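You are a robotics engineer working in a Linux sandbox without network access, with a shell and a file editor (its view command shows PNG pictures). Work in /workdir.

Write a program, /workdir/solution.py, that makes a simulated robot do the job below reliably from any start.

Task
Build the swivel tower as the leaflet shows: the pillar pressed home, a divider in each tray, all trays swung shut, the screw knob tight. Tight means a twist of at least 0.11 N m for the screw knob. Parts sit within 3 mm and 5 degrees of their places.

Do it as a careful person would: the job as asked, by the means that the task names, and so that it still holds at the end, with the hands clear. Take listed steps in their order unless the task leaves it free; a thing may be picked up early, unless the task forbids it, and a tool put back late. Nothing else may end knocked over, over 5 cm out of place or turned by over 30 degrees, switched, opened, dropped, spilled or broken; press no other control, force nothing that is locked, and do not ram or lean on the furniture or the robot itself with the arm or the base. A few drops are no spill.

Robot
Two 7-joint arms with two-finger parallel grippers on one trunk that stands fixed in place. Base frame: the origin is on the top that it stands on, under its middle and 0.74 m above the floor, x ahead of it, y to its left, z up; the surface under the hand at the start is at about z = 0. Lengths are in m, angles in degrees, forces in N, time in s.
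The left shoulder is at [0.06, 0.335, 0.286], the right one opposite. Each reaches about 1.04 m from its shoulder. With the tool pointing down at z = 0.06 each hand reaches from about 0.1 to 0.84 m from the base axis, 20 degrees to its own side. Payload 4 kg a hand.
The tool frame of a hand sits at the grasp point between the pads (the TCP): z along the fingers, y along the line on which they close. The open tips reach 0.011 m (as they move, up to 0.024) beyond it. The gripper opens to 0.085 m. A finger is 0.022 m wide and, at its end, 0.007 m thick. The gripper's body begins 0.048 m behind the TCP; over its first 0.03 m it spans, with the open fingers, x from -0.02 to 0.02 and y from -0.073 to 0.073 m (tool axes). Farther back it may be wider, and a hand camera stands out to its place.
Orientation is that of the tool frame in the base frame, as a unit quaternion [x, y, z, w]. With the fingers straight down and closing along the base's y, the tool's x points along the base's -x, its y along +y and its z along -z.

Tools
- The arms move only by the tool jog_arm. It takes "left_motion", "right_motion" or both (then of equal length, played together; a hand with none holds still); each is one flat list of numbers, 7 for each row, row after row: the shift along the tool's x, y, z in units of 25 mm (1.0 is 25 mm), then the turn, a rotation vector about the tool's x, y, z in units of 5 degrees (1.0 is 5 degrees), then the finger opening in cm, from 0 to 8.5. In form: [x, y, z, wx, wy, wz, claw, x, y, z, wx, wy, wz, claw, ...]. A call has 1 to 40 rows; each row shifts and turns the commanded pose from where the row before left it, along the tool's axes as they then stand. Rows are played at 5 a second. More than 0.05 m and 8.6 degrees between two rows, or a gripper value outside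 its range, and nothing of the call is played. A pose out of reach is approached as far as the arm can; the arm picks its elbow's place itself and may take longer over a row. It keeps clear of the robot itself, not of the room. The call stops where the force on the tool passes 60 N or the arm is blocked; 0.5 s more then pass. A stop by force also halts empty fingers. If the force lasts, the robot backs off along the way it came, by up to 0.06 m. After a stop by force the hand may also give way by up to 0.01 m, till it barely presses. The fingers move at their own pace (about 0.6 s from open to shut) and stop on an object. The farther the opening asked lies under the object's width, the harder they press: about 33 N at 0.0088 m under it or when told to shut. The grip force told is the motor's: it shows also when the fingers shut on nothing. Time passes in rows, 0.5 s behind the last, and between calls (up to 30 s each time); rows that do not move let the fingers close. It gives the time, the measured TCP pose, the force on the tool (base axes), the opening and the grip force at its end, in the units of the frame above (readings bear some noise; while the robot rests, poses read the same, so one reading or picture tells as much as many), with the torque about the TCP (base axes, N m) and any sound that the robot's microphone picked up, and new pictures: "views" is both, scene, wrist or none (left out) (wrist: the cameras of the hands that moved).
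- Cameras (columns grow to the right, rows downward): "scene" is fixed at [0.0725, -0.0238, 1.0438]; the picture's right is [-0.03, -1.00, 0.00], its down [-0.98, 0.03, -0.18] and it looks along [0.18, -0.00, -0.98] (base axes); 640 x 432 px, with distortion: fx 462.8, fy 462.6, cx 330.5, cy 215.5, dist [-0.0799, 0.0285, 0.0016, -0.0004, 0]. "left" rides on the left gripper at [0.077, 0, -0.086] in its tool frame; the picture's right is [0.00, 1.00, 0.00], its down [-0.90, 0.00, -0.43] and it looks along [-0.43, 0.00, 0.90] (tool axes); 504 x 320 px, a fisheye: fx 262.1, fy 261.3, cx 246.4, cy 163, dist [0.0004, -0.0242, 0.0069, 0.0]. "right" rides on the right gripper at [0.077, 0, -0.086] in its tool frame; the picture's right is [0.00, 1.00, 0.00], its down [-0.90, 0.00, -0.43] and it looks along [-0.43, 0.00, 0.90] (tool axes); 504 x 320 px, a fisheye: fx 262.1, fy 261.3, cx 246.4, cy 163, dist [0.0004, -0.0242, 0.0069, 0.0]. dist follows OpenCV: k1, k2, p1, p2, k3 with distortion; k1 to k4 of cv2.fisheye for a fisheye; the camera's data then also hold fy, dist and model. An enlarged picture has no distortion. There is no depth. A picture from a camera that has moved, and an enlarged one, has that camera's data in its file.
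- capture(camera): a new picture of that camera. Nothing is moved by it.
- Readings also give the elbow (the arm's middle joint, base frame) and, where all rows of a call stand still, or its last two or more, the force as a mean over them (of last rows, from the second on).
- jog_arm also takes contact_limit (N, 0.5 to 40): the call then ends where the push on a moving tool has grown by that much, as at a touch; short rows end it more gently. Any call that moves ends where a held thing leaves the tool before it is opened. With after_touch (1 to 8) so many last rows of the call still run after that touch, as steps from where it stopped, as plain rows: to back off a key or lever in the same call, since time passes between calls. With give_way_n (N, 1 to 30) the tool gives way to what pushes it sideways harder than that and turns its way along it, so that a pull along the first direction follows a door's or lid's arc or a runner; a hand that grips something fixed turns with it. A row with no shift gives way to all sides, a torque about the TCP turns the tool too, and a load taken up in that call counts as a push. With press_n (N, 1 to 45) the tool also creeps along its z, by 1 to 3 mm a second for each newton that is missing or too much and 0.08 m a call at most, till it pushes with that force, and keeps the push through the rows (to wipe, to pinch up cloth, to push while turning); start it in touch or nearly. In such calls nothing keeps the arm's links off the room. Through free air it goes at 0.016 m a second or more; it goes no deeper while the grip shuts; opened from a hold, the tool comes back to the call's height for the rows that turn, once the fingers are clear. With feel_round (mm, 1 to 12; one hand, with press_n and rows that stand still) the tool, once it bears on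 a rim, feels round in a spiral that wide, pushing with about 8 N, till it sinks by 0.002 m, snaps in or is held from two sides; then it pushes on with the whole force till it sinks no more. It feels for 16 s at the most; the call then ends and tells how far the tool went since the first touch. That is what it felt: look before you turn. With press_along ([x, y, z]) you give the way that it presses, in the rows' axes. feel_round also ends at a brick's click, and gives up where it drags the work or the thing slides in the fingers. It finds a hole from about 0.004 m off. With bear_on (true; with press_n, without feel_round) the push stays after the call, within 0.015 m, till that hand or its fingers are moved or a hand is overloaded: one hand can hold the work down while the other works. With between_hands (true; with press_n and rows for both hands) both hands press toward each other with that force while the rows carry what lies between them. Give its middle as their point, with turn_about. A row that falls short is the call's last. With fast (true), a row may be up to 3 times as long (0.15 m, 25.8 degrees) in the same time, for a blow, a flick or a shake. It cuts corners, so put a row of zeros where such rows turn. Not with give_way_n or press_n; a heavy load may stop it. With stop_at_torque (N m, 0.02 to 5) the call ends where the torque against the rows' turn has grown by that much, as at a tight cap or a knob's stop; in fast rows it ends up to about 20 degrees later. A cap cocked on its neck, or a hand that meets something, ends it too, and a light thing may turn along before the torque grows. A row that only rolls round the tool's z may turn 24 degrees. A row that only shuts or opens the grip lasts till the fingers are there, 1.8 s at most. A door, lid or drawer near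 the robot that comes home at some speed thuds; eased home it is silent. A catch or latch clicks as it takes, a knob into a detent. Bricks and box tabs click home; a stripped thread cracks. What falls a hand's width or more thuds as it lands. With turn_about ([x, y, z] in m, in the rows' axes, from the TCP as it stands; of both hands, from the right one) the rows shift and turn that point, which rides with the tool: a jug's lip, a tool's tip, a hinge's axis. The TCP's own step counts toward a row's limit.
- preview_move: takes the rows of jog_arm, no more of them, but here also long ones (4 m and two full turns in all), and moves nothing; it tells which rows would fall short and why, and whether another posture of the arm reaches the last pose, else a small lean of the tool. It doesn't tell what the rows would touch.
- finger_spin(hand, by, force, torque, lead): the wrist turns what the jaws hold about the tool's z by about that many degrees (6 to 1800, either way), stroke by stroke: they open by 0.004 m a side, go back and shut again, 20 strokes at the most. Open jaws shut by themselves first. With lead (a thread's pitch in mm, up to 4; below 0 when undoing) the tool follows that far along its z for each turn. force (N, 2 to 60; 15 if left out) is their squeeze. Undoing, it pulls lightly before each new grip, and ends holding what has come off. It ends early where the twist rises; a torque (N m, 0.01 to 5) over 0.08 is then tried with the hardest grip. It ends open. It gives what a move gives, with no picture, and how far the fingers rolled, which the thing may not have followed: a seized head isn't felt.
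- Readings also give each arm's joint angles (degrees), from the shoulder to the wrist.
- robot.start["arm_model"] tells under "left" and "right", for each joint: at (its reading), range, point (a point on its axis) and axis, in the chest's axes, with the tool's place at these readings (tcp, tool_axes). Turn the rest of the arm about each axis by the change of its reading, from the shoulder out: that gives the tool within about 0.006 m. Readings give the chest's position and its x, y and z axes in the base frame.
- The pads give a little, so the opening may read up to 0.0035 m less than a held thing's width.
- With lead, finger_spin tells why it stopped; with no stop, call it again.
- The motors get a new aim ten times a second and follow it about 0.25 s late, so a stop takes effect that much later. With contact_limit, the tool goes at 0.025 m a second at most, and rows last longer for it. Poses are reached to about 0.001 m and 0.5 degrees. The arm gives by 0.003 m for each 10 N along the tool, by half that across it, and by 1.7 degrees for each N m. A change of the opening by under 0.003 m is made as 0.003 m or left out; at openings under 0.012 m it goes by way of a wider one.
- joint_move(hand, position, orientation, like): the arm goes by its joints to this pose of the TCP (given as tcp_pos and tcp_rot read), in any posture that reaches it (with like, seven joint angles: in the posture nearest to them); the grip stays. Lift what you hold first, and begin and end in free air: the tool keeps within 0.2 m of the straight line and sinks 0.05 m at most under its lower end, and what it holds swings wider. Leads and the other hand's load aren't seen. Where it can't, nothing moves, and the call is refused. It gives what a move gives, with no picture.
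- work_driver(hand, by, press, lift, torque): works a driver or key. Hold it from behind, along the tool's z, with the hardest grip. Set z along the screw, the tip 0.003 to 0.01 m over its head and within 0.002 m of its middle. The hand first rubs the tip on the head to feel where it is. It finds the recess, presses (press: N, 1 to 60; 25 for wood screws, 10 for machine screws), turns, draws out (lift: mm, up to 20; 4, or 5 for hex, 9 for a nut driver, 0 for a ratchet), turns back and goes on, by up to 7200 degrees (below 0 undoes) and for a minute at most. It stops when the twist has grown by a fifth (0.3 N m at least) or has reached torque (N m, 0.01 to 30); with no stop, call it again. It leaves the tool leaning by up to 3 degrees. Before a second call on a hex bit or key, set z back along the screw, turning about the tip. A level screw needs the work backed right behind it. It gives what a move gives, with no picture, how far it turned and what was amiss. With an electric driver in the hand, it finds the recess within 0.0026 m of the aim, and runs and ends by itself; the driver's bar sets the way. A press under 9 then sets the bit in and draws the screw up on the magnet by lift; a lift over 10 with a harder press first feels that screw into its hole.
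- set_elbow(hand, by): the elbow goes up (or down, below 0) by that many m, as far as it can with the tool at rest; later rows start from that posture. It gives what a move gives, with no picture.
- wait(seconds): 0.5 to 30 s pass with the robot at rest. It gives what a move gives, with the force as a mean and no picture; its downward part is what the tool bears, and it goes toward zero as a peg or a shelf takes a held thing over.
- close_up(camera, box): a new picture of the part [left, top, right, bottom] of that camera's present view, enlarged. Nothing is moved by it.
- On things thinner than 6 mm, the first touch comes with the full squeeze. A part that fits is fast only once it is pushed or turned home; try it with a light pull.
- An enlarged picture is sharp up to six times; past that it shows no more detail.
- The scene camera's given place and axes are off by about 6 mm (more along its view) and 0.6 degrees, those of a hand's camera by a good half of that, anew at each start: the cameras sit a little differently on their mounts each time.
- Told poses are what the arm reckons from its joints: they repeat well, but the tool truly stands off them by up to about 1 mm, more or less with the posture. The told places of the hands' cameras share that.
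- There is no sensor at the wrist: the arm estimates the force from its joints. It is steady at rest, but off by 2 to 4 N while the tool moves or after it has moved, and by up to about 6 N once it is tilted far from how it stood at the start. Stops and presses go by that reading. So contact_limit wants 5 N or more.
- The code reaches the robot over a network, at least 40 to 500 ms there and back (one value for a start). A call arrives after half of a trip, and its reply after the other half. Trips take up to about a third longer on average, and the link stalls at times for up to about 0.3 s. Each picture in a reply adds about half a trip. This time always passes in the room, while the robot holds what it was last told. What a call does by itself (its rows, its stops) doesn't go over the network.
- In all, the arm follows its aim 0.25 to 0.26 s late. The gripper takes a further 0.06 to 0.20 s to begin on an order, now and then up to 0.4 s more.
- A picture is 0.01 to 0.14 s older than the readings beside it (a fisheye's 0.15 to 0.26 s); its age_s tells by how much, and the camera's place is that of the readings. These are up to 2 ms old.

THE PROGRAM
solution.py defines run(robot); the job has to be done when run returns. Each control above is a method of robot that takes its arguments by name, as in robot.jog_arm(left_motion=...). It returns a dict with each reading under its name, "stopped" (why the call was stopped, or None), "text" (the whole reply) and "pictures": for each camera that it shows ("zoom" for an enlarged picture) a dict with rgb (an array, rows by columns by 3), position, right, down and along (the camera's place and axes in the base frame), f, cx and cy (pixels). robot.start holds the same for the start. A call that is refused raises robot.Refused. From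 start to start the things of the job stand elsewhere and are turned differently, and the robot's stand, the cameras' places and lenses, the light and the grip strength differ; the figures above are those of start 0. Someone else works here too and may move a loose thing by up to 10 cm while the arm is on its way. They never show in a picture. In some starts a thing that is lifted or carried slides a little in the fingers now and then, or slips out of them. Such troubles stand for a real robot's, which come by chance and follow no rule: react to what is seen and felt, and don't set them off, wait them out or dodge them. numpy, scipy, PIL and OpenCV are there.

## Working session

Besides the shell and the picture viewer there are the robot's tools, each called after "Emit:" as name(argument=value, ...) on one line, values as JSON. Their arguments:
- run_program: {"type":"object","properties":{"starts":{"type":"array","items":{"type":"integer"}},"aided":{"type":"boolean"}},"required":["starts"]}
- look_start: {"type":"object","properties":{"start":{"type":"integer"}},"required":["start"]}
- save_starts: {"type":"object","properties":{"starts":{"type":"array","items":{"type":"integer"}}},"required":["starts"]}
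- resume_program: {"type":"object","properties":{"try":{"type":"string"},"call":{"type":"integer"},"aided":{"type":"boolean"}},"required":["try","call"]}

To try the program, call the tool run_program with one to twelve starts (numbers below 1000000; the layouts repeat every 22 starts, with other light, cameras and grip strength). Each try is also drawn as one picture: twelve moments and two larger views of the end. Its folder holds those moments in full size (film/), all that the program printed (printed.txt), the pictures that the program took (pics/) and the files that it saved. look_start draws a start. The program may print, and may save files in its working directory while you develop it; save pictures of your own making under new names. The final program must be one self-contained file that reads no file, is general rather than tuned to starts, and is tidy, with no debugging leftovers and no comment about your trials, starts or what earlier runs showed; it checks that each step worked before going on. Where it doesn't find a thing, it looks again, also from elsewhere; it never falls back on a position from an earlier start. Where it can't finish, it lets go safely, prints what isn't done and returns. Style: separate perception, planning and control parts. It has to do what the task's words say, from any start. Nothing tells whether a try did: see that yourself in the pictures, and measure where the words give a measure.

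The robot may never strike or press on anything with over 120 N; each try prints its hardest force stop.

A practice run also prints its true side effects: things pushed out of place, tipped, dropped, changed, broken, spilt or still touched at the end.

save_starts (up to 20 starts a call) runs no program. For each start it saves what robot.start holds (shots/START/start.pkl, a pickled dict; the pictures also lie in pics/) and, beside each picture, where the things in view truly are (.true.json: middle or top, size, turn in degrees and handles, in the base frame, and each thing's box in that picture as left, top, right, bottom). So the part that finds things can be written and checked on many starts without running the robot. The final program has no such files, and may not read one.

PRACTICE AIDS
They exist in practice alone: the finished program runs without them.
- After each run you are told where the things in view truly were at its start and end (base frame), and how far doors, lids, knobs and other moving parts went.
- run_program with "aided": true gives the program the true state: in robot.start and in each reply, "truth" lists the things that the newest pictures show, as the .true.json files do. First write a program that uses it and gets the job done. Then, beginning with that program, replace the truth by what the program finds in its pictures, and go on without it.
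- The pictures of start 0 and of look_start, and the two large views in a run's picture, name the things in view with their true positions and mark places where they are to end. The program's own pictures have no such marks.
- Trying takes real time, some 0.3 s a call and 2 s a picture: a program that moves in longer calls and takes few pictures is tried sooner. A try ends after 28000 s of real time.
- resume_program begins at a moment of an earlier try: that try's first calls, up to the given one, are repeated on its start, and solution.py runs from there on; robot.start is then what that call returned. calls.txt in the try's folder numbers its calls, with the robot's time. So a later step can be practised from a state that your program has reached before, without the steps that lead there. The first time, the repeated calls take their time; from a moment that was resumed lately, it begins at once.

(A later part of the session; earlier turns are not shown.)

```bash
cd /workdir; wc -l src/*; cat src/00_head* src/10_geometry* src/20_shapes*
```

```text
    22 src/00_head.py
   157 src/10_geometry.py
   264 src/20_shapes.py
   809 src/30_perception.py
   722 src/40_planning.py
   169 src/50_control.py
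   671 src/60_job.py
  2814 total
"""Builds the swivel tower: pillar, five trays with a divider each, lid and screw knob.

The file has five parts: geometry, the shapes of the parts and of the hand, perception
(outlines fitted to pictures), planning (grips and arm routes), control (the robot's calls),
and then the job that ties them together.  Lengths are in metres and angles in degrees.
"""
import colorsys
import contextlib
import functools
import itertools
from dataclasses import dataclass, field, replace

import cv2
import numpy as np
from scipy.spatial.distance import cdist
from scipy.spatial.transform import Rotation

MM = 0.001


class Trouble(Exception):
    """A step did not work; the message says how."""


# ======================================================================================
# Geometry
# ======================================================================================

inv = np.linalg.inv
norm = np.linalg.norm


def shift(x=0.0, y=0.0, z=0.0):
    pose = np.eye(4)
    pose[:3, 3] = x, y, z
    return pose


def turn(vector):
    """The pose of a rotation vector given in radians."""
    pose = np.eye(4)
    pose[:3, :3] = cv2.Rodrigues(np.array(vector, float))[0]
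    return pose


def turn_x(angle):
    return turn([np.radians(angle), 0, 0])


def turn_y(angle):
    return turn([0, np.radians(angle), 0])


def turn_z(angle):
    return turn([0, 0, np.radians(angle)])


def rotation_vector(pose):
    return Rotation.from_matrix(pose[:3, :3]).as_rotvec()


def nudge(step):
    """The pose of a small step: three shifts and a rotation vector."""
    return shift(*step[:3]) @ turn(step[3:])


def step_between(start, end):
    change = inv(start) @ end
    return np.r_[change[:3, 3], rotation_vector(change)]


def place(pose, points):
    return np.asarray(points, float) @ pose[:3, :3].T + pose[:3, 3]


def yaw_of(pose):
    return np.degrees(np.arctan2(pose[1, 0], pose[0, 0]))


def tilt_of(pose):
    return np.degrees(np.arccos(np.clip(pose[2, 2], -1, 1)))


def wrap(angle):
    return (angle + 180) % 360 - 180


def apart(a, b):
    """The level distance between two poses."""
    return norm(a[:2, 3] - b[:2, 3])


def levelled(pose, height=0.0):
    """The pose without its tilt, at a given height."""
    return shift(*pose[:2, 3], height) @ turn_z(yaw_of(pose))


def unit(vectors):
    return vectors / (norm(vectors, axis=-1, keepdims=True) + 1e-12)


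DOWN = turn_y(180)


@dataclass
class Solid:
    """A box, or a cylinder or tube along its own z, round the origin of `pose`."""
    pose: np.ndarray
    half: np.ndarray
    round: bool = False
    bore: float = 0.0

    def moved(self, pose):
        return Solid(pose @ self.pose, self.half, self.round, self.bore)

    def local(self, points):
        return (points - self.pose[:3, 3]) @ self.pose[:3, :3]

    def distance(self, points):
        """Signed distances of points from the surface."""
        p = self.local(points)
        out = abs(p) - self.half
        if self.round:
            radius = np.hypot(p[..., 0], p[..., 1])
            aside = np.maximum(radius - self.half[0], self.bore - radius if self.bore else -1)
            out = np.stack([aside, out[..., 2]], -1)
        return norm(np.maximum(out, 0), axis=-1) + np.minimum(out.max(-1), 0)

    def hides(self, eye, points, depth=1.5 * MM):
        """Whether the sight line to each point runs through more than `depth` of the solid."""
        start = self.local(eye)
        ray = self.local(points) - start + 1e-12
        low, high = (-self.half - start) / ray, (self.half - start) / ray
        enter = np.maximum(np.minimum(low, high).max(-1), 0)
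        leave = np.minimum(np.maximum(low, high).min(-1), 1)

        def within(radius):
            a, b = (ray[..., :2] ** 2).sum(-1), ray[..., :2] @ start[:2]
            root = np.sqrt(np.maximum(b * b - a * (start[:2] @ start[:2] - radius ** 2), 0))
            return np.clip((root - b) / a, enter, leave) - np.clip((-root - b) / a, enter, leave)

        share = within(self.half[0]) if self.round else leave - enter
        if self.bore:
            share -= within(self.bore)
        return share * norm(ray, axis=-1) > depth

    def surface(self, spacing):
        """Points spread over the surface."""
        ticks = [np.linspace(-1, 1, int(np.ceil(2 * h / spacing)) + 1) for h in self.half]
        grid = np.stack(np.meshgrid(*ticks), -1).reshape(-1, 3)
        grid = grid[abs(grid).max(1) == 1]
        if self.round:
            grid[:, :2] = unit(grid[:, :2]) * abs(grid[:, :2]).max(1, keepdims=True)
        return place(self.pose, grid * self.half)


def box(x, y, z):
    """A box from its three spans in millimetres."""
    spans = np.array([x, y, z], float) * MM
    return Solid(shift(*spans.mean(1)), abs(spans[:, 1] - spans[:, 0]) / 2)


def cylinder(radius, z, at=(0, 0), bore=0):
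    """An upright cylinder or tube, in millimetres."""
    half = np.array([radius, radius, abs(z[1] - z[0]) / 2]) * MM
    return Solid(shift(at[0] * MM, at[1] * MM, np.mean(z) * MM), half, True, bore * MM)


def bar(start, end, width, thickness):
    """A box between two (y, z) points that is `width` wide along x, in millimetres."""
    start, end = np.array(start, float), np.array(end, float)
    angle = np.degrees(np.arctan2(*(end - start)[::-1]))
    half = np.array([width, norm(end - start), thickness]) / 2 * MM
    return Solid(shift(0, *(start + end) / 2 * MM) @ turn_x(angle), half)


def clearance(points, solids):
    """The least distance between points and solids."""
    return min((solid.distance(points).min() for solid in solids), default=1.0)


# ======================================================================================
# Shapes of the parts and of the hand (in millimetres)
#
# Foot, trays, dividers and lid share one frame: the origin is under the middle of a tray,
# y points to the rod and -x to the pillar.
# ======================================================================================

ROD_AT, PEG_AT = (0, 52), (-49.5, 0)
ROD, PEG = shift(0, ROD_AT[1] * MM), shift(PEG_AT[0] * MM)
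FOOT_TOP, TRAY_HEIGHT, TRAY_FLOOR = 15 * MM, 24 * MM, 3 * MM
ROD_SHOULDER, STUD_TOP, PEG_TOP = 140 * MM, 152 * MM, 29 * MM
STAND_TOP, SLOT_FLOOR, SLOT_PITCH = 4 * MM, 8 * MM, 26 * MM
LID_SEAT, THREAD_START, THREAD_END, THREAD_PITCH = 135.5 * MM, 149.3 * MM, 143.3 * MM, MM
TRAY_HUES = {"blue tray": 220, "green tray": 135, "yellow tray": 47, "orange tray": 23,
             "red tray": 1}


def swung(angle, height=0.0):
    """The pose in the tower of a tray that is swung open by an angle."""
    return shift(z=height) @ ROD @ turn_z(angle) @ inv(ROD)


def arc(radius, z, at=(0, 0), span=(0, 360), white=0, spacing=4):
    """Edge samples (point, direction, white) along a level circle.

    `white` is 1 where the inner side is the whiter one, -1 for the outer side, 0 if unknown.
    """
    length = np.radians(span[1] - span[0])
    count = max(int(np.ceil(length * radius / spacing)), int(np.ceil(length * 2.5)))
    angle = np.radians(span[0]) + (np.arange(count) + 0.5) * length / count
    c, s, one = np.cos(angle), np.sin(angle), np.ones(count)
    points = np.stack([at[0] + radius * c, at[1] + radius * s, z * one], 1) * MM
    return np.c_[points, -s, c, 0 * one, white * one]


def line(start, end, white=0, spacing=4):
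    """Edge samples along a line; `white` is 1 where its left side is the whiter one."""
    start, end = np.array(start, float), np.array(end, float)
    count = int(np.ceil(norm(end - start) / spacing))
    points = start + ((np.arange(count) + 0.5) / count)[:, None] * (end - start)
    return np.c_[points * MM, np.tile(np.r_[unit(end - start), white], (count, 1))]


def polygon(corners, white=0, spacing=4):
    return np.vstack([line(*ends, white, spacing) for ends in zip(corners, corners[1:])])


def rectangle(width, length, z, at=(0, 0), corner=0, white=0):
    """Edge samples round a level rectangle with rounded corners."""
    x, y = width / 2 - corner, length / 2 - corner
    centres = np.array([(x, y), (-x, y), (-x, -y), (x, -y)]) + at
    edges = []
    for k, out in enumerate(np.array([(0, 1), (-1, 0), (0, -1), (1, 0)]) * corner):
        edges.append(line([*centres[k] + out, z], [*centres[(k + 1) % 4] + out, z], white))
        if corner:
            edges.append(arc(corner, z, centres[k], (90 * k, 90 * k + 90), white))
    return np.vstack(edges)


@dataclass
class Post:
    """A bare upright cylinder, which shows as two lines."""
    radius: float
    span: tuple
    at: tuple = (0, 0)
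    spacing: float = 4

    def samples(self, eye):
        toward = eye[:2] / MM - self.at
        lean = np.arccos(self.radius / max(norm(toward), self.radius))
        angles = np.arctan2(toward[1], toward[0]) + np.array([lean, -lean])
        sides = np.array(self.at) + self.radius * np.c_[np.cos(angles), np.sin(angles)]
        return np.vstack([line([*side, self.span[0]], [*side, self.span[1]], 0, self.spacing)
                          for side in sides])


@dataclass
class Cap:
    """A short upright cylinder with rounded edges, which shows as one closed curve."""
    radius: float
    span: tuple
    rounding: float

    def samples(self, eye):
        ring = arc(self.radius - self.rounding, np.mean(self.span), spacing=1.5)
        points, out = ring[:, :3], unit(ring[:, :3] * [1, 1, 0])
        sight = unit(eye - points)
        normal = unit(out * sight[:, 2:] - np.outer((out * sight).sum(1), [0, 0, 1]))
        rise = np.sign(normal[:, 2]) * (np.ptp(self.span) / 2 - self.rounding)
        points = points + (np.outer(rise, [0, 0, 1]) + normal * self.rounding) * MM
        return np.c_[points, np.cross(sight, normal), ring[:, 6]]


@dataclass(eq=False)
class Shape:
    """What a part looks like and the room that it takes."""
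    edges: list                                  # sharp edges, as arrays of samples
    solids: list
    curved: list = field(default_factory=list)   # posts, caps and pieces

    def samples(self, eye):
        """All edge samples as seen from `eye`, a point in the shape's frame."""
        return np.vstack([*self.edges, *(surface.samples(eye) for surface in self.curved)])

    def marks(self):
        """The shape less its first outline, the round middle that matches at any turn."""
        return Shape(self.edges[1:], self.solids, self.curved)

    def skin(self):
        """A few points that span the shape."""
        return np.vstack([solid.surface(0.025) for solid in self.solids])

    def middle(self):
        skin = self.skin()
        return shift(*(skin.min(0) + skin.max(0)) / 2)

    def extended(self, edges=(), curved=()):
        return Shape([*self.edges, *edges], self.solids, [*self.curved, *curved])


@dataclass
class Piece:
    """The outline of a shape that sits at a pose within another shape."""
    shape: Shape
    pose: np.ndarray

    def samples(self, eye):
        samples = self.shape.samples(place(inv(self.pose), eye))
        return np.c_[place(self.pose, samples[:, :3]), samples[:, 3:6] @ self.pose[:3, :3].T,
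                     samples[:, 6]]


FOOT_MIDDLE = (-6.5, 8.5)
FOOT_OUTLINE = rectangle(124, 126, 15, FOOT_MIDDLE, corner=14.5)
FOOT = Shape(
    [FOOT_OUTLINE, arc(2, 152, ROD_AT, spacing=1.5), arc(3.2, 29, PEG_AT, spacing=2)],
    [box((-68.5, 55.5), (-54.5, 71.5), (0, 15)), cylinder(5, (15, 140), ROD_AT),
     cylinder(3, (140, 151), ROD_AT), cylinder(4, (15, 28), PEG_AT)],
    [Post(5, (18, 137), ROD_AT), Post(3, (142, 150), ROD_AT), Post(4.3, (16, 26), PEG_AT)])

TRAY_RIM = np.vstack([arc(41, 24, span=(105, 435), white=1), arc(37.8, 24, white=-1)])
TRAY_SLEEVE = np.vstack([arc(9.55, 24, ROD_AT, (-50, 230), white=1, spacing=2),
                         arc(5.4, 24, ROD_AT, white=-1, spacing=2)])
HANDLE = Piece(Shape([arc(4.6, 43, spacing=1.5), arc(4.6, 46.7, spacing=1.5)], [],
                     [Post(4.6, (43.3, 46.4), spacing=0.8)]), shift(z=12 * MM) @ turn_x(90))
RIM = Shape([TRAY_RIM], [])
TRAY = Shape([TRAY_RIM, TRAY_SLEEVE],
             [cylinder(41, (0, 24), bore=37.7), cylinder(41, (0, 3)),
              cylinder(9.5, (0, 24), ROD_AT), cylinder(4.5, (41, 48.5)).moved(HANDLE.pose)],
             [HANDLE])


CREST_AT, CREST_PITCH, CREST_COUNT = 0.94, 3.885, 19    # the middle crest of a divider's flute


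def flute(x):
    """How far the wave of corrugated card lies from the middle of a divider's top edge."""
    return -1.2 * np.cos(np.pi * (x - CREST_AT) / CREST_PITCH)


DIVIDER = Shape([rectangle(74, 3, 20)], [box((-37, 37), (-1.5, 1.5), (0, 20))])

SLOT_LINES = np.vstack([line((-37, y, 28), (37, y, 28)) for y in range(-52, 53, 26)])
RACK = Shape([rectangle(90, 128, 14)], [box((-45, 45), (-64, 64), (0, 14))])

STAND_OUTLINE = rectangle(40, 40, 4)
STAND = Shape([STAND_OUTLINE], [box((-20, 20), (-20, 20), (0, 4)), cylinder(4, (4, 18))])

PILLAR = Shape(
    [arc(8, 120.5, spacing=2), arc(2.6, 129, spacing=2), arc(8, 0.3, spacing=1.5)],
    [cylinder(8, (0, 120.5)), cylinder(4, (120.5, 128))],
    [Post(8, (2, 119)), Post(4, (121, 126))])


def lid_ears(z):
    return [arc(12.5, z, ROD_AT, (-5, 185), spacing=2), arc(5.4, z, ROD_AT, spacing=2),
            arc(11, z, PEG_AT, (85, 275), spacing=2), arc(4.6, z, PEG_AT, spacing=2)]


LID_DISC = np.vstack([arc(42, 7, span=(112, 157)), arc(42, 7, span=(203, 428))])
LID = Shape([LID_DISC, *lid_ears(7), arc(8.6, 24)],
            [cylinder(42, (0, 7)), cylinder(12.5, (3, 7), ROD_AT), cylinder(11, (3, 7), PEG_AT),
             cylinder(8.5, (7, 24))])

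KNOB = Shape([], [cylinder(13, (10, 19)), cylinder(9, (0, 21))], [Cap(14, (6.5, 21), 3)])


@dataclass
class Looks:
    """How a part looks from any side."""
    shape: Shape
    patches: np.ndarray    # samples just under the surfaces that have the part's colour
    spin: float            # the least turn about its z that leaves it the same
    voids: tuple = ()      # samples of where its straight edges must have ended


class Face:
    """The outline of that white face of a divider which is turned toward the eye."""

    def samples(self, eye):
        side = np.copysign(1, eye[1])
        corners = (37, 20), (-37, 20), (-37, 2), (-35, 0), (35, 0), (37, 2), (37, 20)
        return polygon([(x, 1.5 * side, z) for x, z in corners], -side, 2)


LOOKS = {
    PILLAR: Looks(PILLAR.extended([arc(4, 120.5, spacing=2)]),
                  np.vstack([arc(7.7, z) for z in range(20, 101, 20)]), 0),
    TRAY: Looks(TRAY.extended([arc(41, 0, span=(105, 435)), arc(5.4, 0, ROD_AT, spacing=2),
                               arc(9.5, 0, ROD_AT, (-50, 230), spacing=2)],
                              [Post(41, (0, 24)), Post(9.5, (0, 24), ROD_AT)]),
                np.vstack([arc(18, 2.7, spacing=1), arc(40.7, 12)]), 360),
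    DIVIDER: Looks(Shape([], DIVIDER.solids, [Face()]),
                   np.vstack([line((-30, y, 10), (30, y, 10)) for y in (1.1, -1.1)]), 180,
                   [line((42 * end, 0, z), (54 * end, 0, z)) for end in (1, -1) for z in (0, 20)]),
    LID: Looks(LID.extended([arc(42, 0), *lid_ears(3)], [Post(8.5, (8, 23))]),
               np.vstack([arc(26, 6.8), arc(26, 0.2)]), 360),
    KNOB: Looks(KNOB.extended([arc(9, 0, spacing=2)], [Post(9, (0, 6), spacing=2)]),
                np.vstack([arc(12.8, 14), arc(11, 18.8), arc(11, 10.2)]), 0)}


def finger_reach(gap):
    """How far the finger tips stand beyond the TCP at an opening."""
    return (np.sqrt(57.15 ** 2 - (gap / MM / 2 - 5.5) ** 2) - 33.2) * MM


def pad_outline(gap):
    """The edges of both pads that the hand's camera sees, in the tool frame."""
    tip, edges = finger_reach(gap) / MM - 0.4, []
    for inner, outer in np.outer((1, -1), gap / MM / 2 + np.array([0, 8.3])):
        corners = [(-10.1, inner, tip - 35.1), (-10.1, inner, tip), (9.3, inner, tip),
                   (9.3, outer, tip), (9.3, outer, tip - 35.1), (9.3, inner, tip - 35.1)]
        edges.append(polygon(corners, spacing=1.5))
    return Shape(edges, [])


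def finger_solids(gap):
    """The parts of both fingers that go down round a thing, in the tool frame."""
    inner, tip = gap / MM / 2, finger_reach(gap) / MM
    return [box((-11, 11), (side * inner, side * (inner + thickness)), span)
            for side in (1, -1)
            for thickness, span in ((6.5, (tip - 7, tip)), (12.5, (tip - 44, tip - 7)))]


def hand_solids(gap):
    """The gripper behind its fingers, with the camera and the wrist, in the tool frame."""
    inner, tip = gap / MM / 2, finger_reach(gap) / MM
    knuckle = 57 + 10 * gap / 0.085
    solids = [box((-30, 30), (-42, 42), (-105, -68)), cylinder(40, (-290, -105)),
              box((-57, -31), (-17, 17), (-125, -87)), box((62, 100), (-14, 14), (-120, -93)),
              box((30, 82), (-48, 48), (-176, -140))]
    for side in (1, -1):
        joint = (side * (inner + 8), tip - 44)
        solids += [bar(joint, (side * 13, -78), 39, 12),
                   bar((side * (inner + 14), tip - 40), (side * knuckle, -62), 27, 14),
                   bar((side * (knuckle + 4), -58), (side * 32, -92), 27, 16)]
    return solids


def hand_at(pose, gap):
    """The solids of a whole hand."""
    return [solid.moved(pose) for solid in hand_solids(gap) + finger_solids(gap)]
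```

```bash
cd /workdir; sed -n 1,520p src/30_perception*
```

```text
# ======================================================================================
# Perception
# ======================================================================================

@dataclass(eq=False)
class Body:
    """A shape at a pose; fits move it along and about the axes of `pivot`, a pose within it."""
    shape: Shape
    pose: np.ndarray
    pivot: np.ndarray = field(default_factory=shift)

    @property
    def frame(self):
        return self.pose @ self.pivot

    def step(self, change):
        self.pose = self.frame @ nudge(change) @ inv(self.pivot)

    def solids(self):
        return [solid.moved(self.pose) for solid in self.shape.solids]

    def skin(self):
        return place(self.pose, self.shape.skin())


def assembly(shown, hidden=()):
    """One shape made of several bodies; the hidden ones add no outlines."""
    return Shape([], [solid for body in (*shown, *hidden) for solid in body.solids()],
                 [Piece(body.shape, body.pose) for body in shown])


@dataclass(eq=False)
class Mount:
    """How a camera truly sits against its told place, and how well that is known."""
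    error: np.ndarray = field(default_factory=shift)
    weight: np.ndarray = field(
        default_factory=lambda: np.diag(in_metres([3.5] * 3 + [0.35] * 3) ** -2.0))

    def pin(self, point, off):
        """Notes that a known point, given in the camera's frame, is seen `off` from its place."""
        self.error = self.error @ shift(*-off)
        lever = np.c_[np.eye(3), np.cross(np.eye(3), point).T]
        self.weight = self.weight + lever.T @ lever / (0.15 * MM) ** 2


def told_pose(picture):
    """The pose of the camera that took a picture: x to the right, y down, z along the view."""
    pose = shift(*picture["position"])
    pose[:3, :3] = Rotation.from_matrix(
        np.array([picture[axis] for axis in ("right", "down", "along")]).T).as_matrix()
    return pose


class Camera:
    """The lens of a picture at a told pose; `cover` holds the solids of the hand that carries it."""

    def __init__(self, picture, told, mount, cover):
        self.picture, self.told, self.mount, self.cover = picture, told, mount, cover
        self.size = np.array(picture["rgb"].shape[1::-1])
        self.fisheye = picture.get("model") == "fisheye"    # its centre counts from a pixel's corner
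        self.centre = np.array([picture["cx"], picture["cy"]]) - 0.5 * self.fisheye

    @property
    def pose(self):
        return self.told @ self.mount.error

    def project(self, points):
        """The pixels of points, and whether they lie in the picture."""
        picture, pose = self.picture, self.pose
        p = (points - pose[:3, 3]) @ pose[:3, :3]
        flat = p[..., :2] / np.maximum(p[..., 2:], 1e-3)
        square = (flat ** 2).sum(-1, keepdims=True) + 1e-12
        if self.fisheye:
            angle = np.arctan(np.sqrt(square))
            bend = np.polyval([*picture["dist"][::-1], 1], angle ** 2)
            flat = flat * angle * bend / np.sqrt(square)
        focal = [picture["f"], picture.get("fy", picture["f"])]
        pixels = flat * focal + self.centre
        inside = (pixels > 2).all(-1) & (pixels < self.size - 3).all(-1) & (square[..., 0] < 3.2)
        return pixels, inside

    def visible(self, points, solids=()):
        seen, eye = self.project(points)[1], self.pose[:3, 3]
        for solid in [*self.cover, *solids]:
            seen &= ~solid.hides(eye, points)
        return seen


class View(Camera):
    """A camera with the picture that it took."""

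    def __init__(self, picture, mount, cover=()):
        super().__init__(picture, told_pose(picture), mount, cover)
        rgb = cv2.GaussianBlur(picture["rgb"].astype(np.float32), (0, 0), 0.6)
        self.colours = np.dstack([rgb, rgb.min(2)])

    def read(self, pixels):
        """Red, green, blue and whiteness at a two-dimensional array of pixels."""
        return cv2.remap(self.colours, pixels.astype(np.float32), None, cv2.INTER_LINEAR,
                         borderMode=cv2.BORDER_REPLICATE)

    def colour(self, points, solids=()):
        """The median colour of the points in sight, or None if there are too few."""
        seen = self.visible(points, solids)
        if seen.sum() < 8:
            return None
        return np.median(self.read(self.project(points[seen])[0][None])[0, :, :3], axis=0)


class EdgeTrace:
    """The edges that a view shows across the visible samples of a body's outline."""
    STEP = 0.5

    def __init__(self, body, view, solids):
        self.view, self.body = view, body
        eye = place(inv(body.pose), view.pose[:3, 3])
        samples = body.shape.samples(eye)
        points = place(body.pose, samples[:, :3])
        seen = view.visible(points, [*solids, *body.solids()])
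        along = samples[:, 3:6] @ body.pose[:3, :3].T
        pixels = view.project(points)[0]
        slope = np.stack([view.project(points + 1e-5 * axis)[0] - pixels
                          for axis in np.eye(3)], -1) / 1e-5
        tangent = np.einsum("nij,nj->ni", slope, along)
        seen &= norm(tangent, axis=1) > 0.2 * norm(slope[:, 0], axis=1)
        self.total, self.count = len(samples), int(seen.sum())
        self.local, self.white = samples[seen, :3], samples[seen, 6]
        self.points, self.pixels, self.tangent = points[seen], pixels[seen], unit(tangent[seen])
        self.normal = self.tangent[:, ::-1] * [-1, 1]
        self.pull = np.einsum("ni,nij->nj", self.normal, slope[seen])

    def response(self, pose):
        """How far each edge moves, in pixels, per step of whatever has that pose."""
        pull = self.pull @ pose[:3, :3]
        return np.c_[pull, np.cross(place(inv(pose), self.points), pull)]

    def scan(self, reach):
        """Finds the edges within `reach` pixels: their offsets and strengths."""
        ticks = np.arange(-np.ceil(reach / self.STEP) - 3, np.ceil(reach / self.STEP) + 4)
        across = self.pixels[:, None] + (ticks * self.STEP)[:, None] * self.normal[:, None]
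        left, middle, right = (self.view.read(across + side * self.tangent[:, None])
                               for side in (-1, 0, 1))
        colour = (left + middle + right) / 3
        rise = colour[:, 2:] - colour[:, :-2]
        slant = norm((right - left)[:, 1:-1, :3], axis=2) / 2 / np.sqrt(3)
        size = np.where(self.white[:, None] == 0, norm(rise[..., :3], axis=2) / np.sqrt(3),
                        np.maximum(rise[..., 3] * -self.white[:, None], 0))
        before, peak, after = size[:, :-2], size[:, 1:-1], size[:, 2:]
        contrast = peak / (colour[:, 2:-2, :3].mean(2) + 25)
        strength = contrast ** 2 / (contrast ** 2 + 0.05 ** 2)
        strength *= peak ** 2 / (peak ** 2 + (2 * slant[:, 1:-1]) ** 2 + 1e-6)
        self.strength = np.where((peak > before) & (peak >= after), strength, 0)
        bend = np.minimum(before - 2 * peak + after, -1e-6)
        self.offset = (ticks[2:-2] + np.clip((before - after) / (2 * bend), -1, 1)) * self.STEP

    def nearest(self, blur):
        """For each sample, the offset and the weight of the likeliest edge."""
        weight = self.strength * np.exp(-0.5 * (self.offset / blur[:, None]) ** 2)
        best = np.arange(self.count), weight.argmax(1)
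        return self.offset[best], weight[best]

    def blur(self, doubt):
        """A doubt in metres as pixels."""
        return np.hypot(norm(self.pull, axis=1) * doubt, 0.6)

    def votes(self, steps, doubt):
        """The support of the edges for each of some small steps of the body."""
        moves = self.response(self.body.frame) @ steps.T
        self.scan(min(abs(moves).max(), 80) + 1)
        sigma = np.median(self.blur(doubt)) / self.STEP
        spread = cv2.GaussianBlur(self.strength.astype(np.float32), (2 * int(3 * sigma) + 1, 1),
                                  sigma) * sigma * np.sqrt(2 * np.pi)
        width = spread.shape[1]
        index = np.clip(np.rint(moves / self.STEP).astype(int) + width // 2, 0, width - 1)
        return np.take_along_axis(np.minimum(spread, 1), index, 1).sum(0)


def traces_of(body, views, solids):
    traces = (EdgeTrace(body, view, solids) for view in views)
    return [trace for trace in traces if trace.count >= 6]


def in_metres(six):
    """Three lengths in millimetres and three angles in degrees as metres and radians."""
    return np.array(six, float) * np.repeat([MM, np.pi / 180], 3)


def search(body, views, span, solids=(), ticks=15):
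    """Moves a body to the best place on a grid of steps within `span` (mm and degrees)."""
    span = in_metres(span)
    axes = [np.linspace(-s, s, ticks) if s else [0] for s in span]
    steps = np.array(list(itertools.product(*axes)))
    doubt = max(span[:3].max(), 0.04 * span[3:].max()) / (ticks - 1)
    traces = traces_of(body, views, solids)
    if traces:
        votes = sum(trace.votes(steps, doubt) for trace in traces)
        votes *= 1 - 0.03 * ((steps / np.maximum(span, 1e-9)) ** 2).sum(1)
        body.step(steps[votes.argmax()])


def refine(bodies, views, freedom, solids=(), mounts=(), doubts=(1.0, 0.6, 0.4, 0.25)):
    """Fits bodies to the edges next to their outlines, and with them the given mounts.

    `freedom` tells how far a body may be off along and about its axes (mm and degrees).
    """
    size = 6 * (len(bodies) + len(mounts))
    stiffness = np.diag(np.maximum(in_metres(freedom), 1e-7) ** -2.0)
    starts = [body.frame for body in bodies] + [mount.error for mount in mounts]
    priors = [stiffness] * len(bodies) + [mount.weight for mount in mounts]
    for doubt in doubts:
        matrix, vector = np.zeros((size, size)), np.zeros(size)
        now = [body.frame for body in bodies] + [mount.error for mount in mounts]
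        for k, prior in enumerate(priors):
            matrix[6 * k:6 * k + 6, 6 * k:6 * k + 6] = prior
            vector[6 * k:6 * k + 6] = prior @ step_between(now[k], starts[k])
        for k, body in enumerate(bodies):
            others = [s for other in bodies if other is not body for s in other.solids()]
            for trace in traces_of(body, views, [*solids, *others]):
                blur = trace.blur(doubt * MM)
                trace.scan(2.5 * blur.max())
                offset, weight = trace.nearest(blur)
                rows = np.zeros((trace.count, size))
                rows[:, 6 * k:6 * k + 6] = trace.response(body.frame)
                if trace.view.mount in mounts:
                    m = 6 * (len(bodies) + mounts.index(trace.view.mount))
                    rows[:, m:m + 6] = -trace.response(trace.view.pose)
                weight = weight / trace.blur(0.3 * MM) ** 2
                matrix += rows.T @ (rows * weight[:, None])
                vector += rows.T @ (offset * weight)
        step = np.linalg.solve(matrix, vector).reshape(-1, 6)
        for body, change in zip(bodies, step):
            body.step(change)
        for mount, change in zip(mounts, step[len(bodies):]):
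            mount.error = mount.error @ nudge(change)


def support(body, view, solids=()):
    """The share of a body's visible outline that lies on edges, and the share that is visible."""
    trace = EdgeTrace(body, view, solids)
    if trace.count < 6:
        return 0.0, 0.0
    blur = trace.blur(0.4 * MM)
    trace.scan(2 * blur.max())
    return trace.nearest(blur)[1].mean(), trace.count / trace.total


def agreement(body, views, solids=(), least_seen=0.4):
    """The mean support of the three best views that show enough of a body."""
    found = [support(body, view, solids) for view in views]
    shares = [share for share, seen in found if seen > least_seen]
    return np.mean(sorted(shares)[-3:]) if shares else 0.0


def hue_of(body, views, samples, solids=()):
    """The hue and the saturation at some samples of a body; None for both if none are in sight."""
    colours = [view.colour(place(body.pose, samples[:, :3]), solids) for view in views]
    colours = [colour / (colour.max() + 10) for colour in colours if colour is not None]
    if not colours:
        return None, None
    hue, saturation, _ = colorsys.rgb_to_hsv(*np.median(colours, axis=0))
    return 360 * hue, saturation


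def has_colour(name, hue, saturation):
    """Whether a colour suits the named part."""
    if hue is None:
        return False
    if name in TRAY_HUES:
        nearest = min(TRAY_HUES, key=lambda tray: abs(wrap(TRAY_HUES[tray] - hue)))
        return saturation > 0.2 and name == nearest
    if name == "lid":
        return 15 < hue < 50
    if name == "knob":
        return 0.1 < saturation < 0.75 and abs(wrap(hue - 5)) < 24
    return saturation < 0.2


def flute_shades(x, view, moved):
    """How much lighter a divider's wave is than the hollow beside it, at some places along it.

    `moved` takes points from the divider's frame to where they are to be read.
    """
    light, dark = (view.read(view.project(moved(np.c_[x, side * flute(x), 20 + 0 * x] * MM))[0])
                   [..., :3].mean(2) for side in (1, -1))
    return (light - dark) / (light + dark + 10)


def flute_contrast(divider, view, solids, steps):
    """For each small step of a divider, how plainly its flute shows and ends where it should."""
    def moved(points):
        points = place(inv(divider.pivot), points)
        return place(divider.frame, points + steps[:, None, :3] + np.cross(steps[:, None, 3:], points))

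    x = np.arange(-44.5, 45)
    x = x[(abs(flute(x)) > 0.6) & (abs(abs(x) - 37) > 1.2)]
    x = x[view.visible(place(divider.pose, np.c_[x, flute(x), 20 + 0 * x] * MM), solids)]
    if (abs(x) < 37).sum() < 12:
        return np.zeros(len(steps))
    contrast = flute_shades(x, view, moved)
    beyond = sum(np.maximum(contrast[:, side * x > 37].sum(1), 0) for side in (1, -1))
    return (contrast[:, abs(x) < 37].sum(1) - beyond) / (abs(x) < 37).sum()


def count_crests(dividers, views):
    """Moves a divider, as fitted to each view, along its flute till the flute's ends match.

    A flute that is moved by one crest looks the same on a divider that is turned round.
    """
    crests = CREST_AT + CREST_PITCH * np.arange(-4 - CREST_COUNT // 2, 5 + CREST_COUNT // 2)
    contrast = sum(flute_shades(crests + off, view, lambda points: place(divider.pose, [points]))[0]
                   for divider, view in zip(dividers, views) for off in (-0.5, 0, 0.5))
    count = np.convolve(contrast, np.ones(CREST_COUNT), "valid").argmax() - 4
    for divider in dividers:
        divider.pose = (divider.pose @ shift((CREST_AT + count * CREST_PITCH) * MM)
                        @ turn_z(180 * count) @ shift(-CREST_AT * MM))


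def summits(scores, width, count):
    """The rows and columns of the highest scores that have none higher next to them."""
    tops = np.argwhere(scores == cv2.dilate(scores, np.ones((width, width))))
    return tops[np.argsort(-scores[tuple(tops.T)])[:count]]


class Plan:
    """The directions of the edges that some views show, laid out on a level plane."""
    CELL = 2 * MM

    def __init__(self, views, height, region, solids=()):
        self.corner, far = np.array(region, float)
        coarse = np.ceil((far - self.corner) / (4 * self.CELL)).astype(int)
        x, y = (self.corner[k] + (4 * np.arange(coarse[k]) + 1.5) * self.CELL for k in (0, 1))
        points = np.dstack([*np.meshgrid(x, y), np.full(coarse[::-1], height)])
        total, self.field = 1e-3, 0
        for view in views:
            pixels = view.project(points)[0]
            detail = np.minimum(*(norm(np.gradient(pixels, axis=k), axis=2) for k in (0, 1))) / 4
            weight = view.visible(points, solids) * np.minimum(detail, 1.3) ** 3
            weight = cv2.resize(cv2.erode(weight, None), None, fx=4, fy=4)[..., None]
            colour = view.read(cv2.resize(pixels, None, fx=4, fy=4))[..., :3]
            colour = cv2.GaussianBlur(np.log(colour + 20), (0, 0), 0.6)
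            dx, dy = (cv2.Sobel(colour, -1, *order, scale=0.125) for order in ((1, 0), (0, 1)))
            xx, yy, xy = (cv2.transform(product, np.ones((1, 3)) / 3)
                          for product in (dx * dx, dy * dy, dx * dy))
            self.field += weight * np.dstack([yy - xx, -2 * xy]) / (xx + yy + 0.03 ** 2)[..., None]
            total += weight
        self.field = (self.field / total).astype(np.float32)

    def template(self, outline, yaw):
        """The cells of a turned outline and the directions expected there."""
        cells = np.rint(place(turn_z(yaw), outline[:, :3])[:, :2] / self.CELL).astype(int)
        x, y = place(turn_z(yaw), outline[:, 3:6]).T[:2]
        return cells, np.c_[x * x - y * y, 2 * x * y] / len(outline)

    def match(self, outline, yaw):
        """How well a turned outline fits at each cell."""
        cells, directions = self.template(outline, yaw)
        half = abs(cells).max()
        kernel = np.zeros((2 * half + 1, 2 * half + 1, 2), np.float32)
        np.add.at(kernel, (cells[:, 1] + half, cells[:, 0] + half), directions)
        return sum(cv2.filter2D(self.field[..., k], -1, kernel[..., k],
                                borderType=cv2.BORDER_CONSTANT) for k in (0, 1))

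    def peaks(self, outline, yaws, count):
        """The poses at which an outline fits best, the best first."""
        scores = np.array([self.match(outline, yaw) for yaw in yaws])
        return [shift(*self.corner + np.array([x, y]) * self.CELL)
                @ turn_z(yaws[scores[:, y, x].argmax()])
                for y, x in summits(scores.max(0), 15, count) if scores[:, y, x].max() > 0.15]

    def heading(self, outline, pose):
        """The pose, turned on the spot to where an outline fits best."""
        centre = np.rint((pose[:2, 3] - self.corner) / self.CELL).astype(int)

        def score(yaw):
            cells, directions = self.template(outline, yaw)
            column, row = np.clip(cells + centre, 0, np.array(self.field.shape[1::-1]) - 1).T
            return (self.field[row, column] * directions).sum()

        return shift(*pose[:3, 3]) @ turn_z(max(range(0, 360, 3), key=score))


class Finder:
    """Finds the parts that stand on the table, within a region that some views show."""

    def __init__(self, views, region, solids=()):
        self.views, self.region, self.solids, self.plans = views, region, list(solids), {}

    def plan(self, height):
        if height not in self.plans:
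            self.plans[height] = Plan(self.views, height * MM, self.region, self.solids)
        return self.plans[height]

    def settle(self, shape, pose, turning=4):
        """A body fitted on the table near a pose, and how well the views agree with it."""
        body = Body(shape, pose)
        views = sorted((view for view in self.views if view.visible(pose[None, :3, 3]).all()),
                       key=lambda view: norm(view.pose[:3, 3] - pose[:3, 3])
                       / view.picture["f"])[:4] or self.views
        search(body, views, (3, 3, 0, 0, 0, turning), self.solids, ticks=7)
        refine([body], views, (3, 3, 0, 0, 0, turning), self.solids, doubts=(0.8, 0.5, 0.3))
        return agreement(body, views, self.solids, 0.25), body

    @staticmethod
    def best(found, least):
        score, body = max(found, key=lambda item: item[0], default=(0, None))
        return body if score >= least else None

    def rims(self):
        return [Body(RIM, pose) for pose in self.plan(24).peaks(TRAY_RIM, [0], 5)]

    def find(self, name):
        """A thing by its name, or None."""
        if name in TRAY_HUES:
            return self.best([(score, body) for score, body in self.trays
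                              if has_colour(name, *hue_of(body, self.views, arc(18, 3)))], 0.33)
        return {"foot": self.foot, "rack": self.rack, "pillar": self.pillar, "lid": self.lid,
                "knob": self.knob}[name]()

    def trays(self):
        """What may be trays, each with its score."""
        plan = self.plan(24)
        return [self.settle(TRAY, plan.heading(TRAY_SLEEVE, pose))
                for pose in plan.peaks(TRAY_RIM, [0], 9)]

    def lid(self):
        plan = self.plan(6)
        found = [self.settle(LID, plan.heading(np.vstack(LID.edges[:-1]), pose))
                 for pose in plan.peaks(arc(42, 7), [0], 9)]
        return self.best([(score, body) for score, body in found
                          if has_colour("lid", *hue_of(body, self.views, arc(26, 7)))], 0.55)

    def foot(self, shape=FOOT):
        square = rectangle(125, 125, 15, corner=14.5)
        centre = shift(*-np.array(FOOT_MIDDLE) * MM)
        return self.best([self.settle(shape, pose @ turn_z(quarter) @ centre)
                          for pose in self.plan(15).peaks(square, range(0, 90, 5), 3)
                          for quarter in range(0, 360, 90)], 0.5)

    def rack(self):
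        """The rack; its dividers tell its place best, as its outline half matches a slot away."""
        found = (self.settle(RACK, pose)
                 for pose in self.plan(28).peaks(SLOT_LINES, range(0, 180, 6), 3))
        return next((body for score, body in found if score > 0.45), None)

    def pillar(self):
        """The pillar on its stand; the pose is that of the stand."""
        shape = assembly([Body(STAND, shift()), Body(PILLAR, shift(z=STAND_TOP))])
        return self.best([self.settle(shape, pose, 8)
                          for pose in self.plan(6).peaks(STAND_OUTLINE, range(0, 90, 10), 8)], 0.35)

    def knob(self):
        found = []
        for pose in self.plan(15).peaks(arc(14, 15, spacing=2), [0], 10):
            score, body = self.settle(KNOB, pose, 0)
            hue, saturation = hue_of(body, self.views, arc(10, 19, spacing=2))
            if has_colour("knob", hue, saturation):
                found.append((score * np.exp(-(wrap(hue - 5) / 24) ** 4), body))
        return self.best(found, 0.3)


class Heap:
    """The edges that some views show at all heights of a region, to find a fallen part in."""
    CELL, LEVEL, LEVELS, BORDER, WAYS = 2 * Plan.CELL, 8 * MM, 24, 20, 8

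    def __init__(self, views, region, solids):
        self.views, self.solids, self.corner = views, solids, np.r_[region[0], 0]
        fields = [Plan(views, level * self.LEVEL, region, solids).field
                  for level in range(self.LEVELS)]
        self.edges = []    # for each direction, the strength of the edges by level, y and x
        for angle in np.arange(self.WAYS) * 2 * np.pi / self.WAYS:
            along = np.float32([np.cos(angle), np.sin(angle)])
            maps = np.clip([cv2.dilate(field @ along, None)[::2, ::2] for field in fields], 0, 1)
            self.edges.append(np.pad(np.int16(255 * maps), ((0, 0), *[[self.BORDER] * 2] * 2)))

    @staticmethod
    def attitudes(looks):
        """Poses on the table that bring each side of a part to the top."""
        for tilt in range(36, 91, 18) if looks.spin == 180 else range(0, 181, 18):
            count = max(1, 2 * round(looks.spin * np.sin(np.radians(tilt)) / 40))
            for spin in np.arange(count) * looks.spin / count:
                pose = turn_y(tilt) @ turn_z(spin) @ inv(looks.shape.middle())
                yield shift(z=-place(pose, looks.shape.skin())[:, 2].min()) @ pose

    def peaks(self, looks, attitude, top):
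        """The best scores and poses of a part in one attitude that rests no higher than `top`."""
        eye = place(inv(attitude), (0, 0, 0.4))
        samples = looks.shape.samples(eye)
        samples = samples[~np.any([s.hides(eye, samples[:, :3]) for s in looks.shape.solids], 0)
                          & (abs(samples[:, 3:6] @ attitude[2, :3]) < 0.8)]
        count = min(len(samples), 48)
        samples = np.vstack([samples[np.arange(count) * len(samples) // count], *looks.voids])
        points, along = place(attitude, samples[:, :3]), samples[:, 3:6] @ attitude[:3, :3].T
        levels = np.rint(points[:, 2] / self.LEVEL).astype(int).clip(0)
        yaws = np.linspace(0, 360, int(900 * norm(points[:, :2], axis=1).max()), endpoint=False)
        size = np.array(self.edges[0].shape) - [levels.max(), 2 * self.BORDER, 2 * self.BORDER]
        size[0] = min(size[0], top / self.LEVEL + 2)
        scores = np.zeros((len(yaws), *size), np.int16)
        for score, yaw in zip(scores, yaws):
            cells = np.rint(place(turn_z(yaw), points) / self.CELL).astype(int) + self.BORDER
            ways = (np.arctan2(along[:, 1], along[:, 0]) / np.pi + yaw / 180) * self.WAYS
            for k, ((x, y, _), z, way) in enumerate(zip(cells, levels, ways)):
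                edges = self.edges[round(way) % self.WAYS]
                edges = edges[z:z + size[0], y:y + size[1], x:x + size[2]]
                score += edges if k < count else -edges
        best = scores.max((0, 1))
        for y, x in summits(best, 7, 5):
            yaw, z = np.unravel_index(scores[..., y, x].argmax(), scores.shape[:2])
            spot = self.corner + [x * self.CELL, y * self.CELL, z * self.LEVEL]
            yield best[y, x] / count, shift(*spot) @ turn_z(yaws[yaw]) @ attitude

    def guesses(self, name, shape, top):
        """The fitted poses at which a part may lie."""
        looks, pivot, poses = LOOKS[shape], shape.middle(), []
        peaks = [peak for pose in self.attitudes(looks) for peak in self.peaks(looks, pose, top)]
        for _, pose in sorted(peaks, key=lambda peak: -peak[0]):
            body = Body(looks.shape, pose, pivot)
            if (len(poses) < 40 and rests(body, self.solids, 10 * MM)
```

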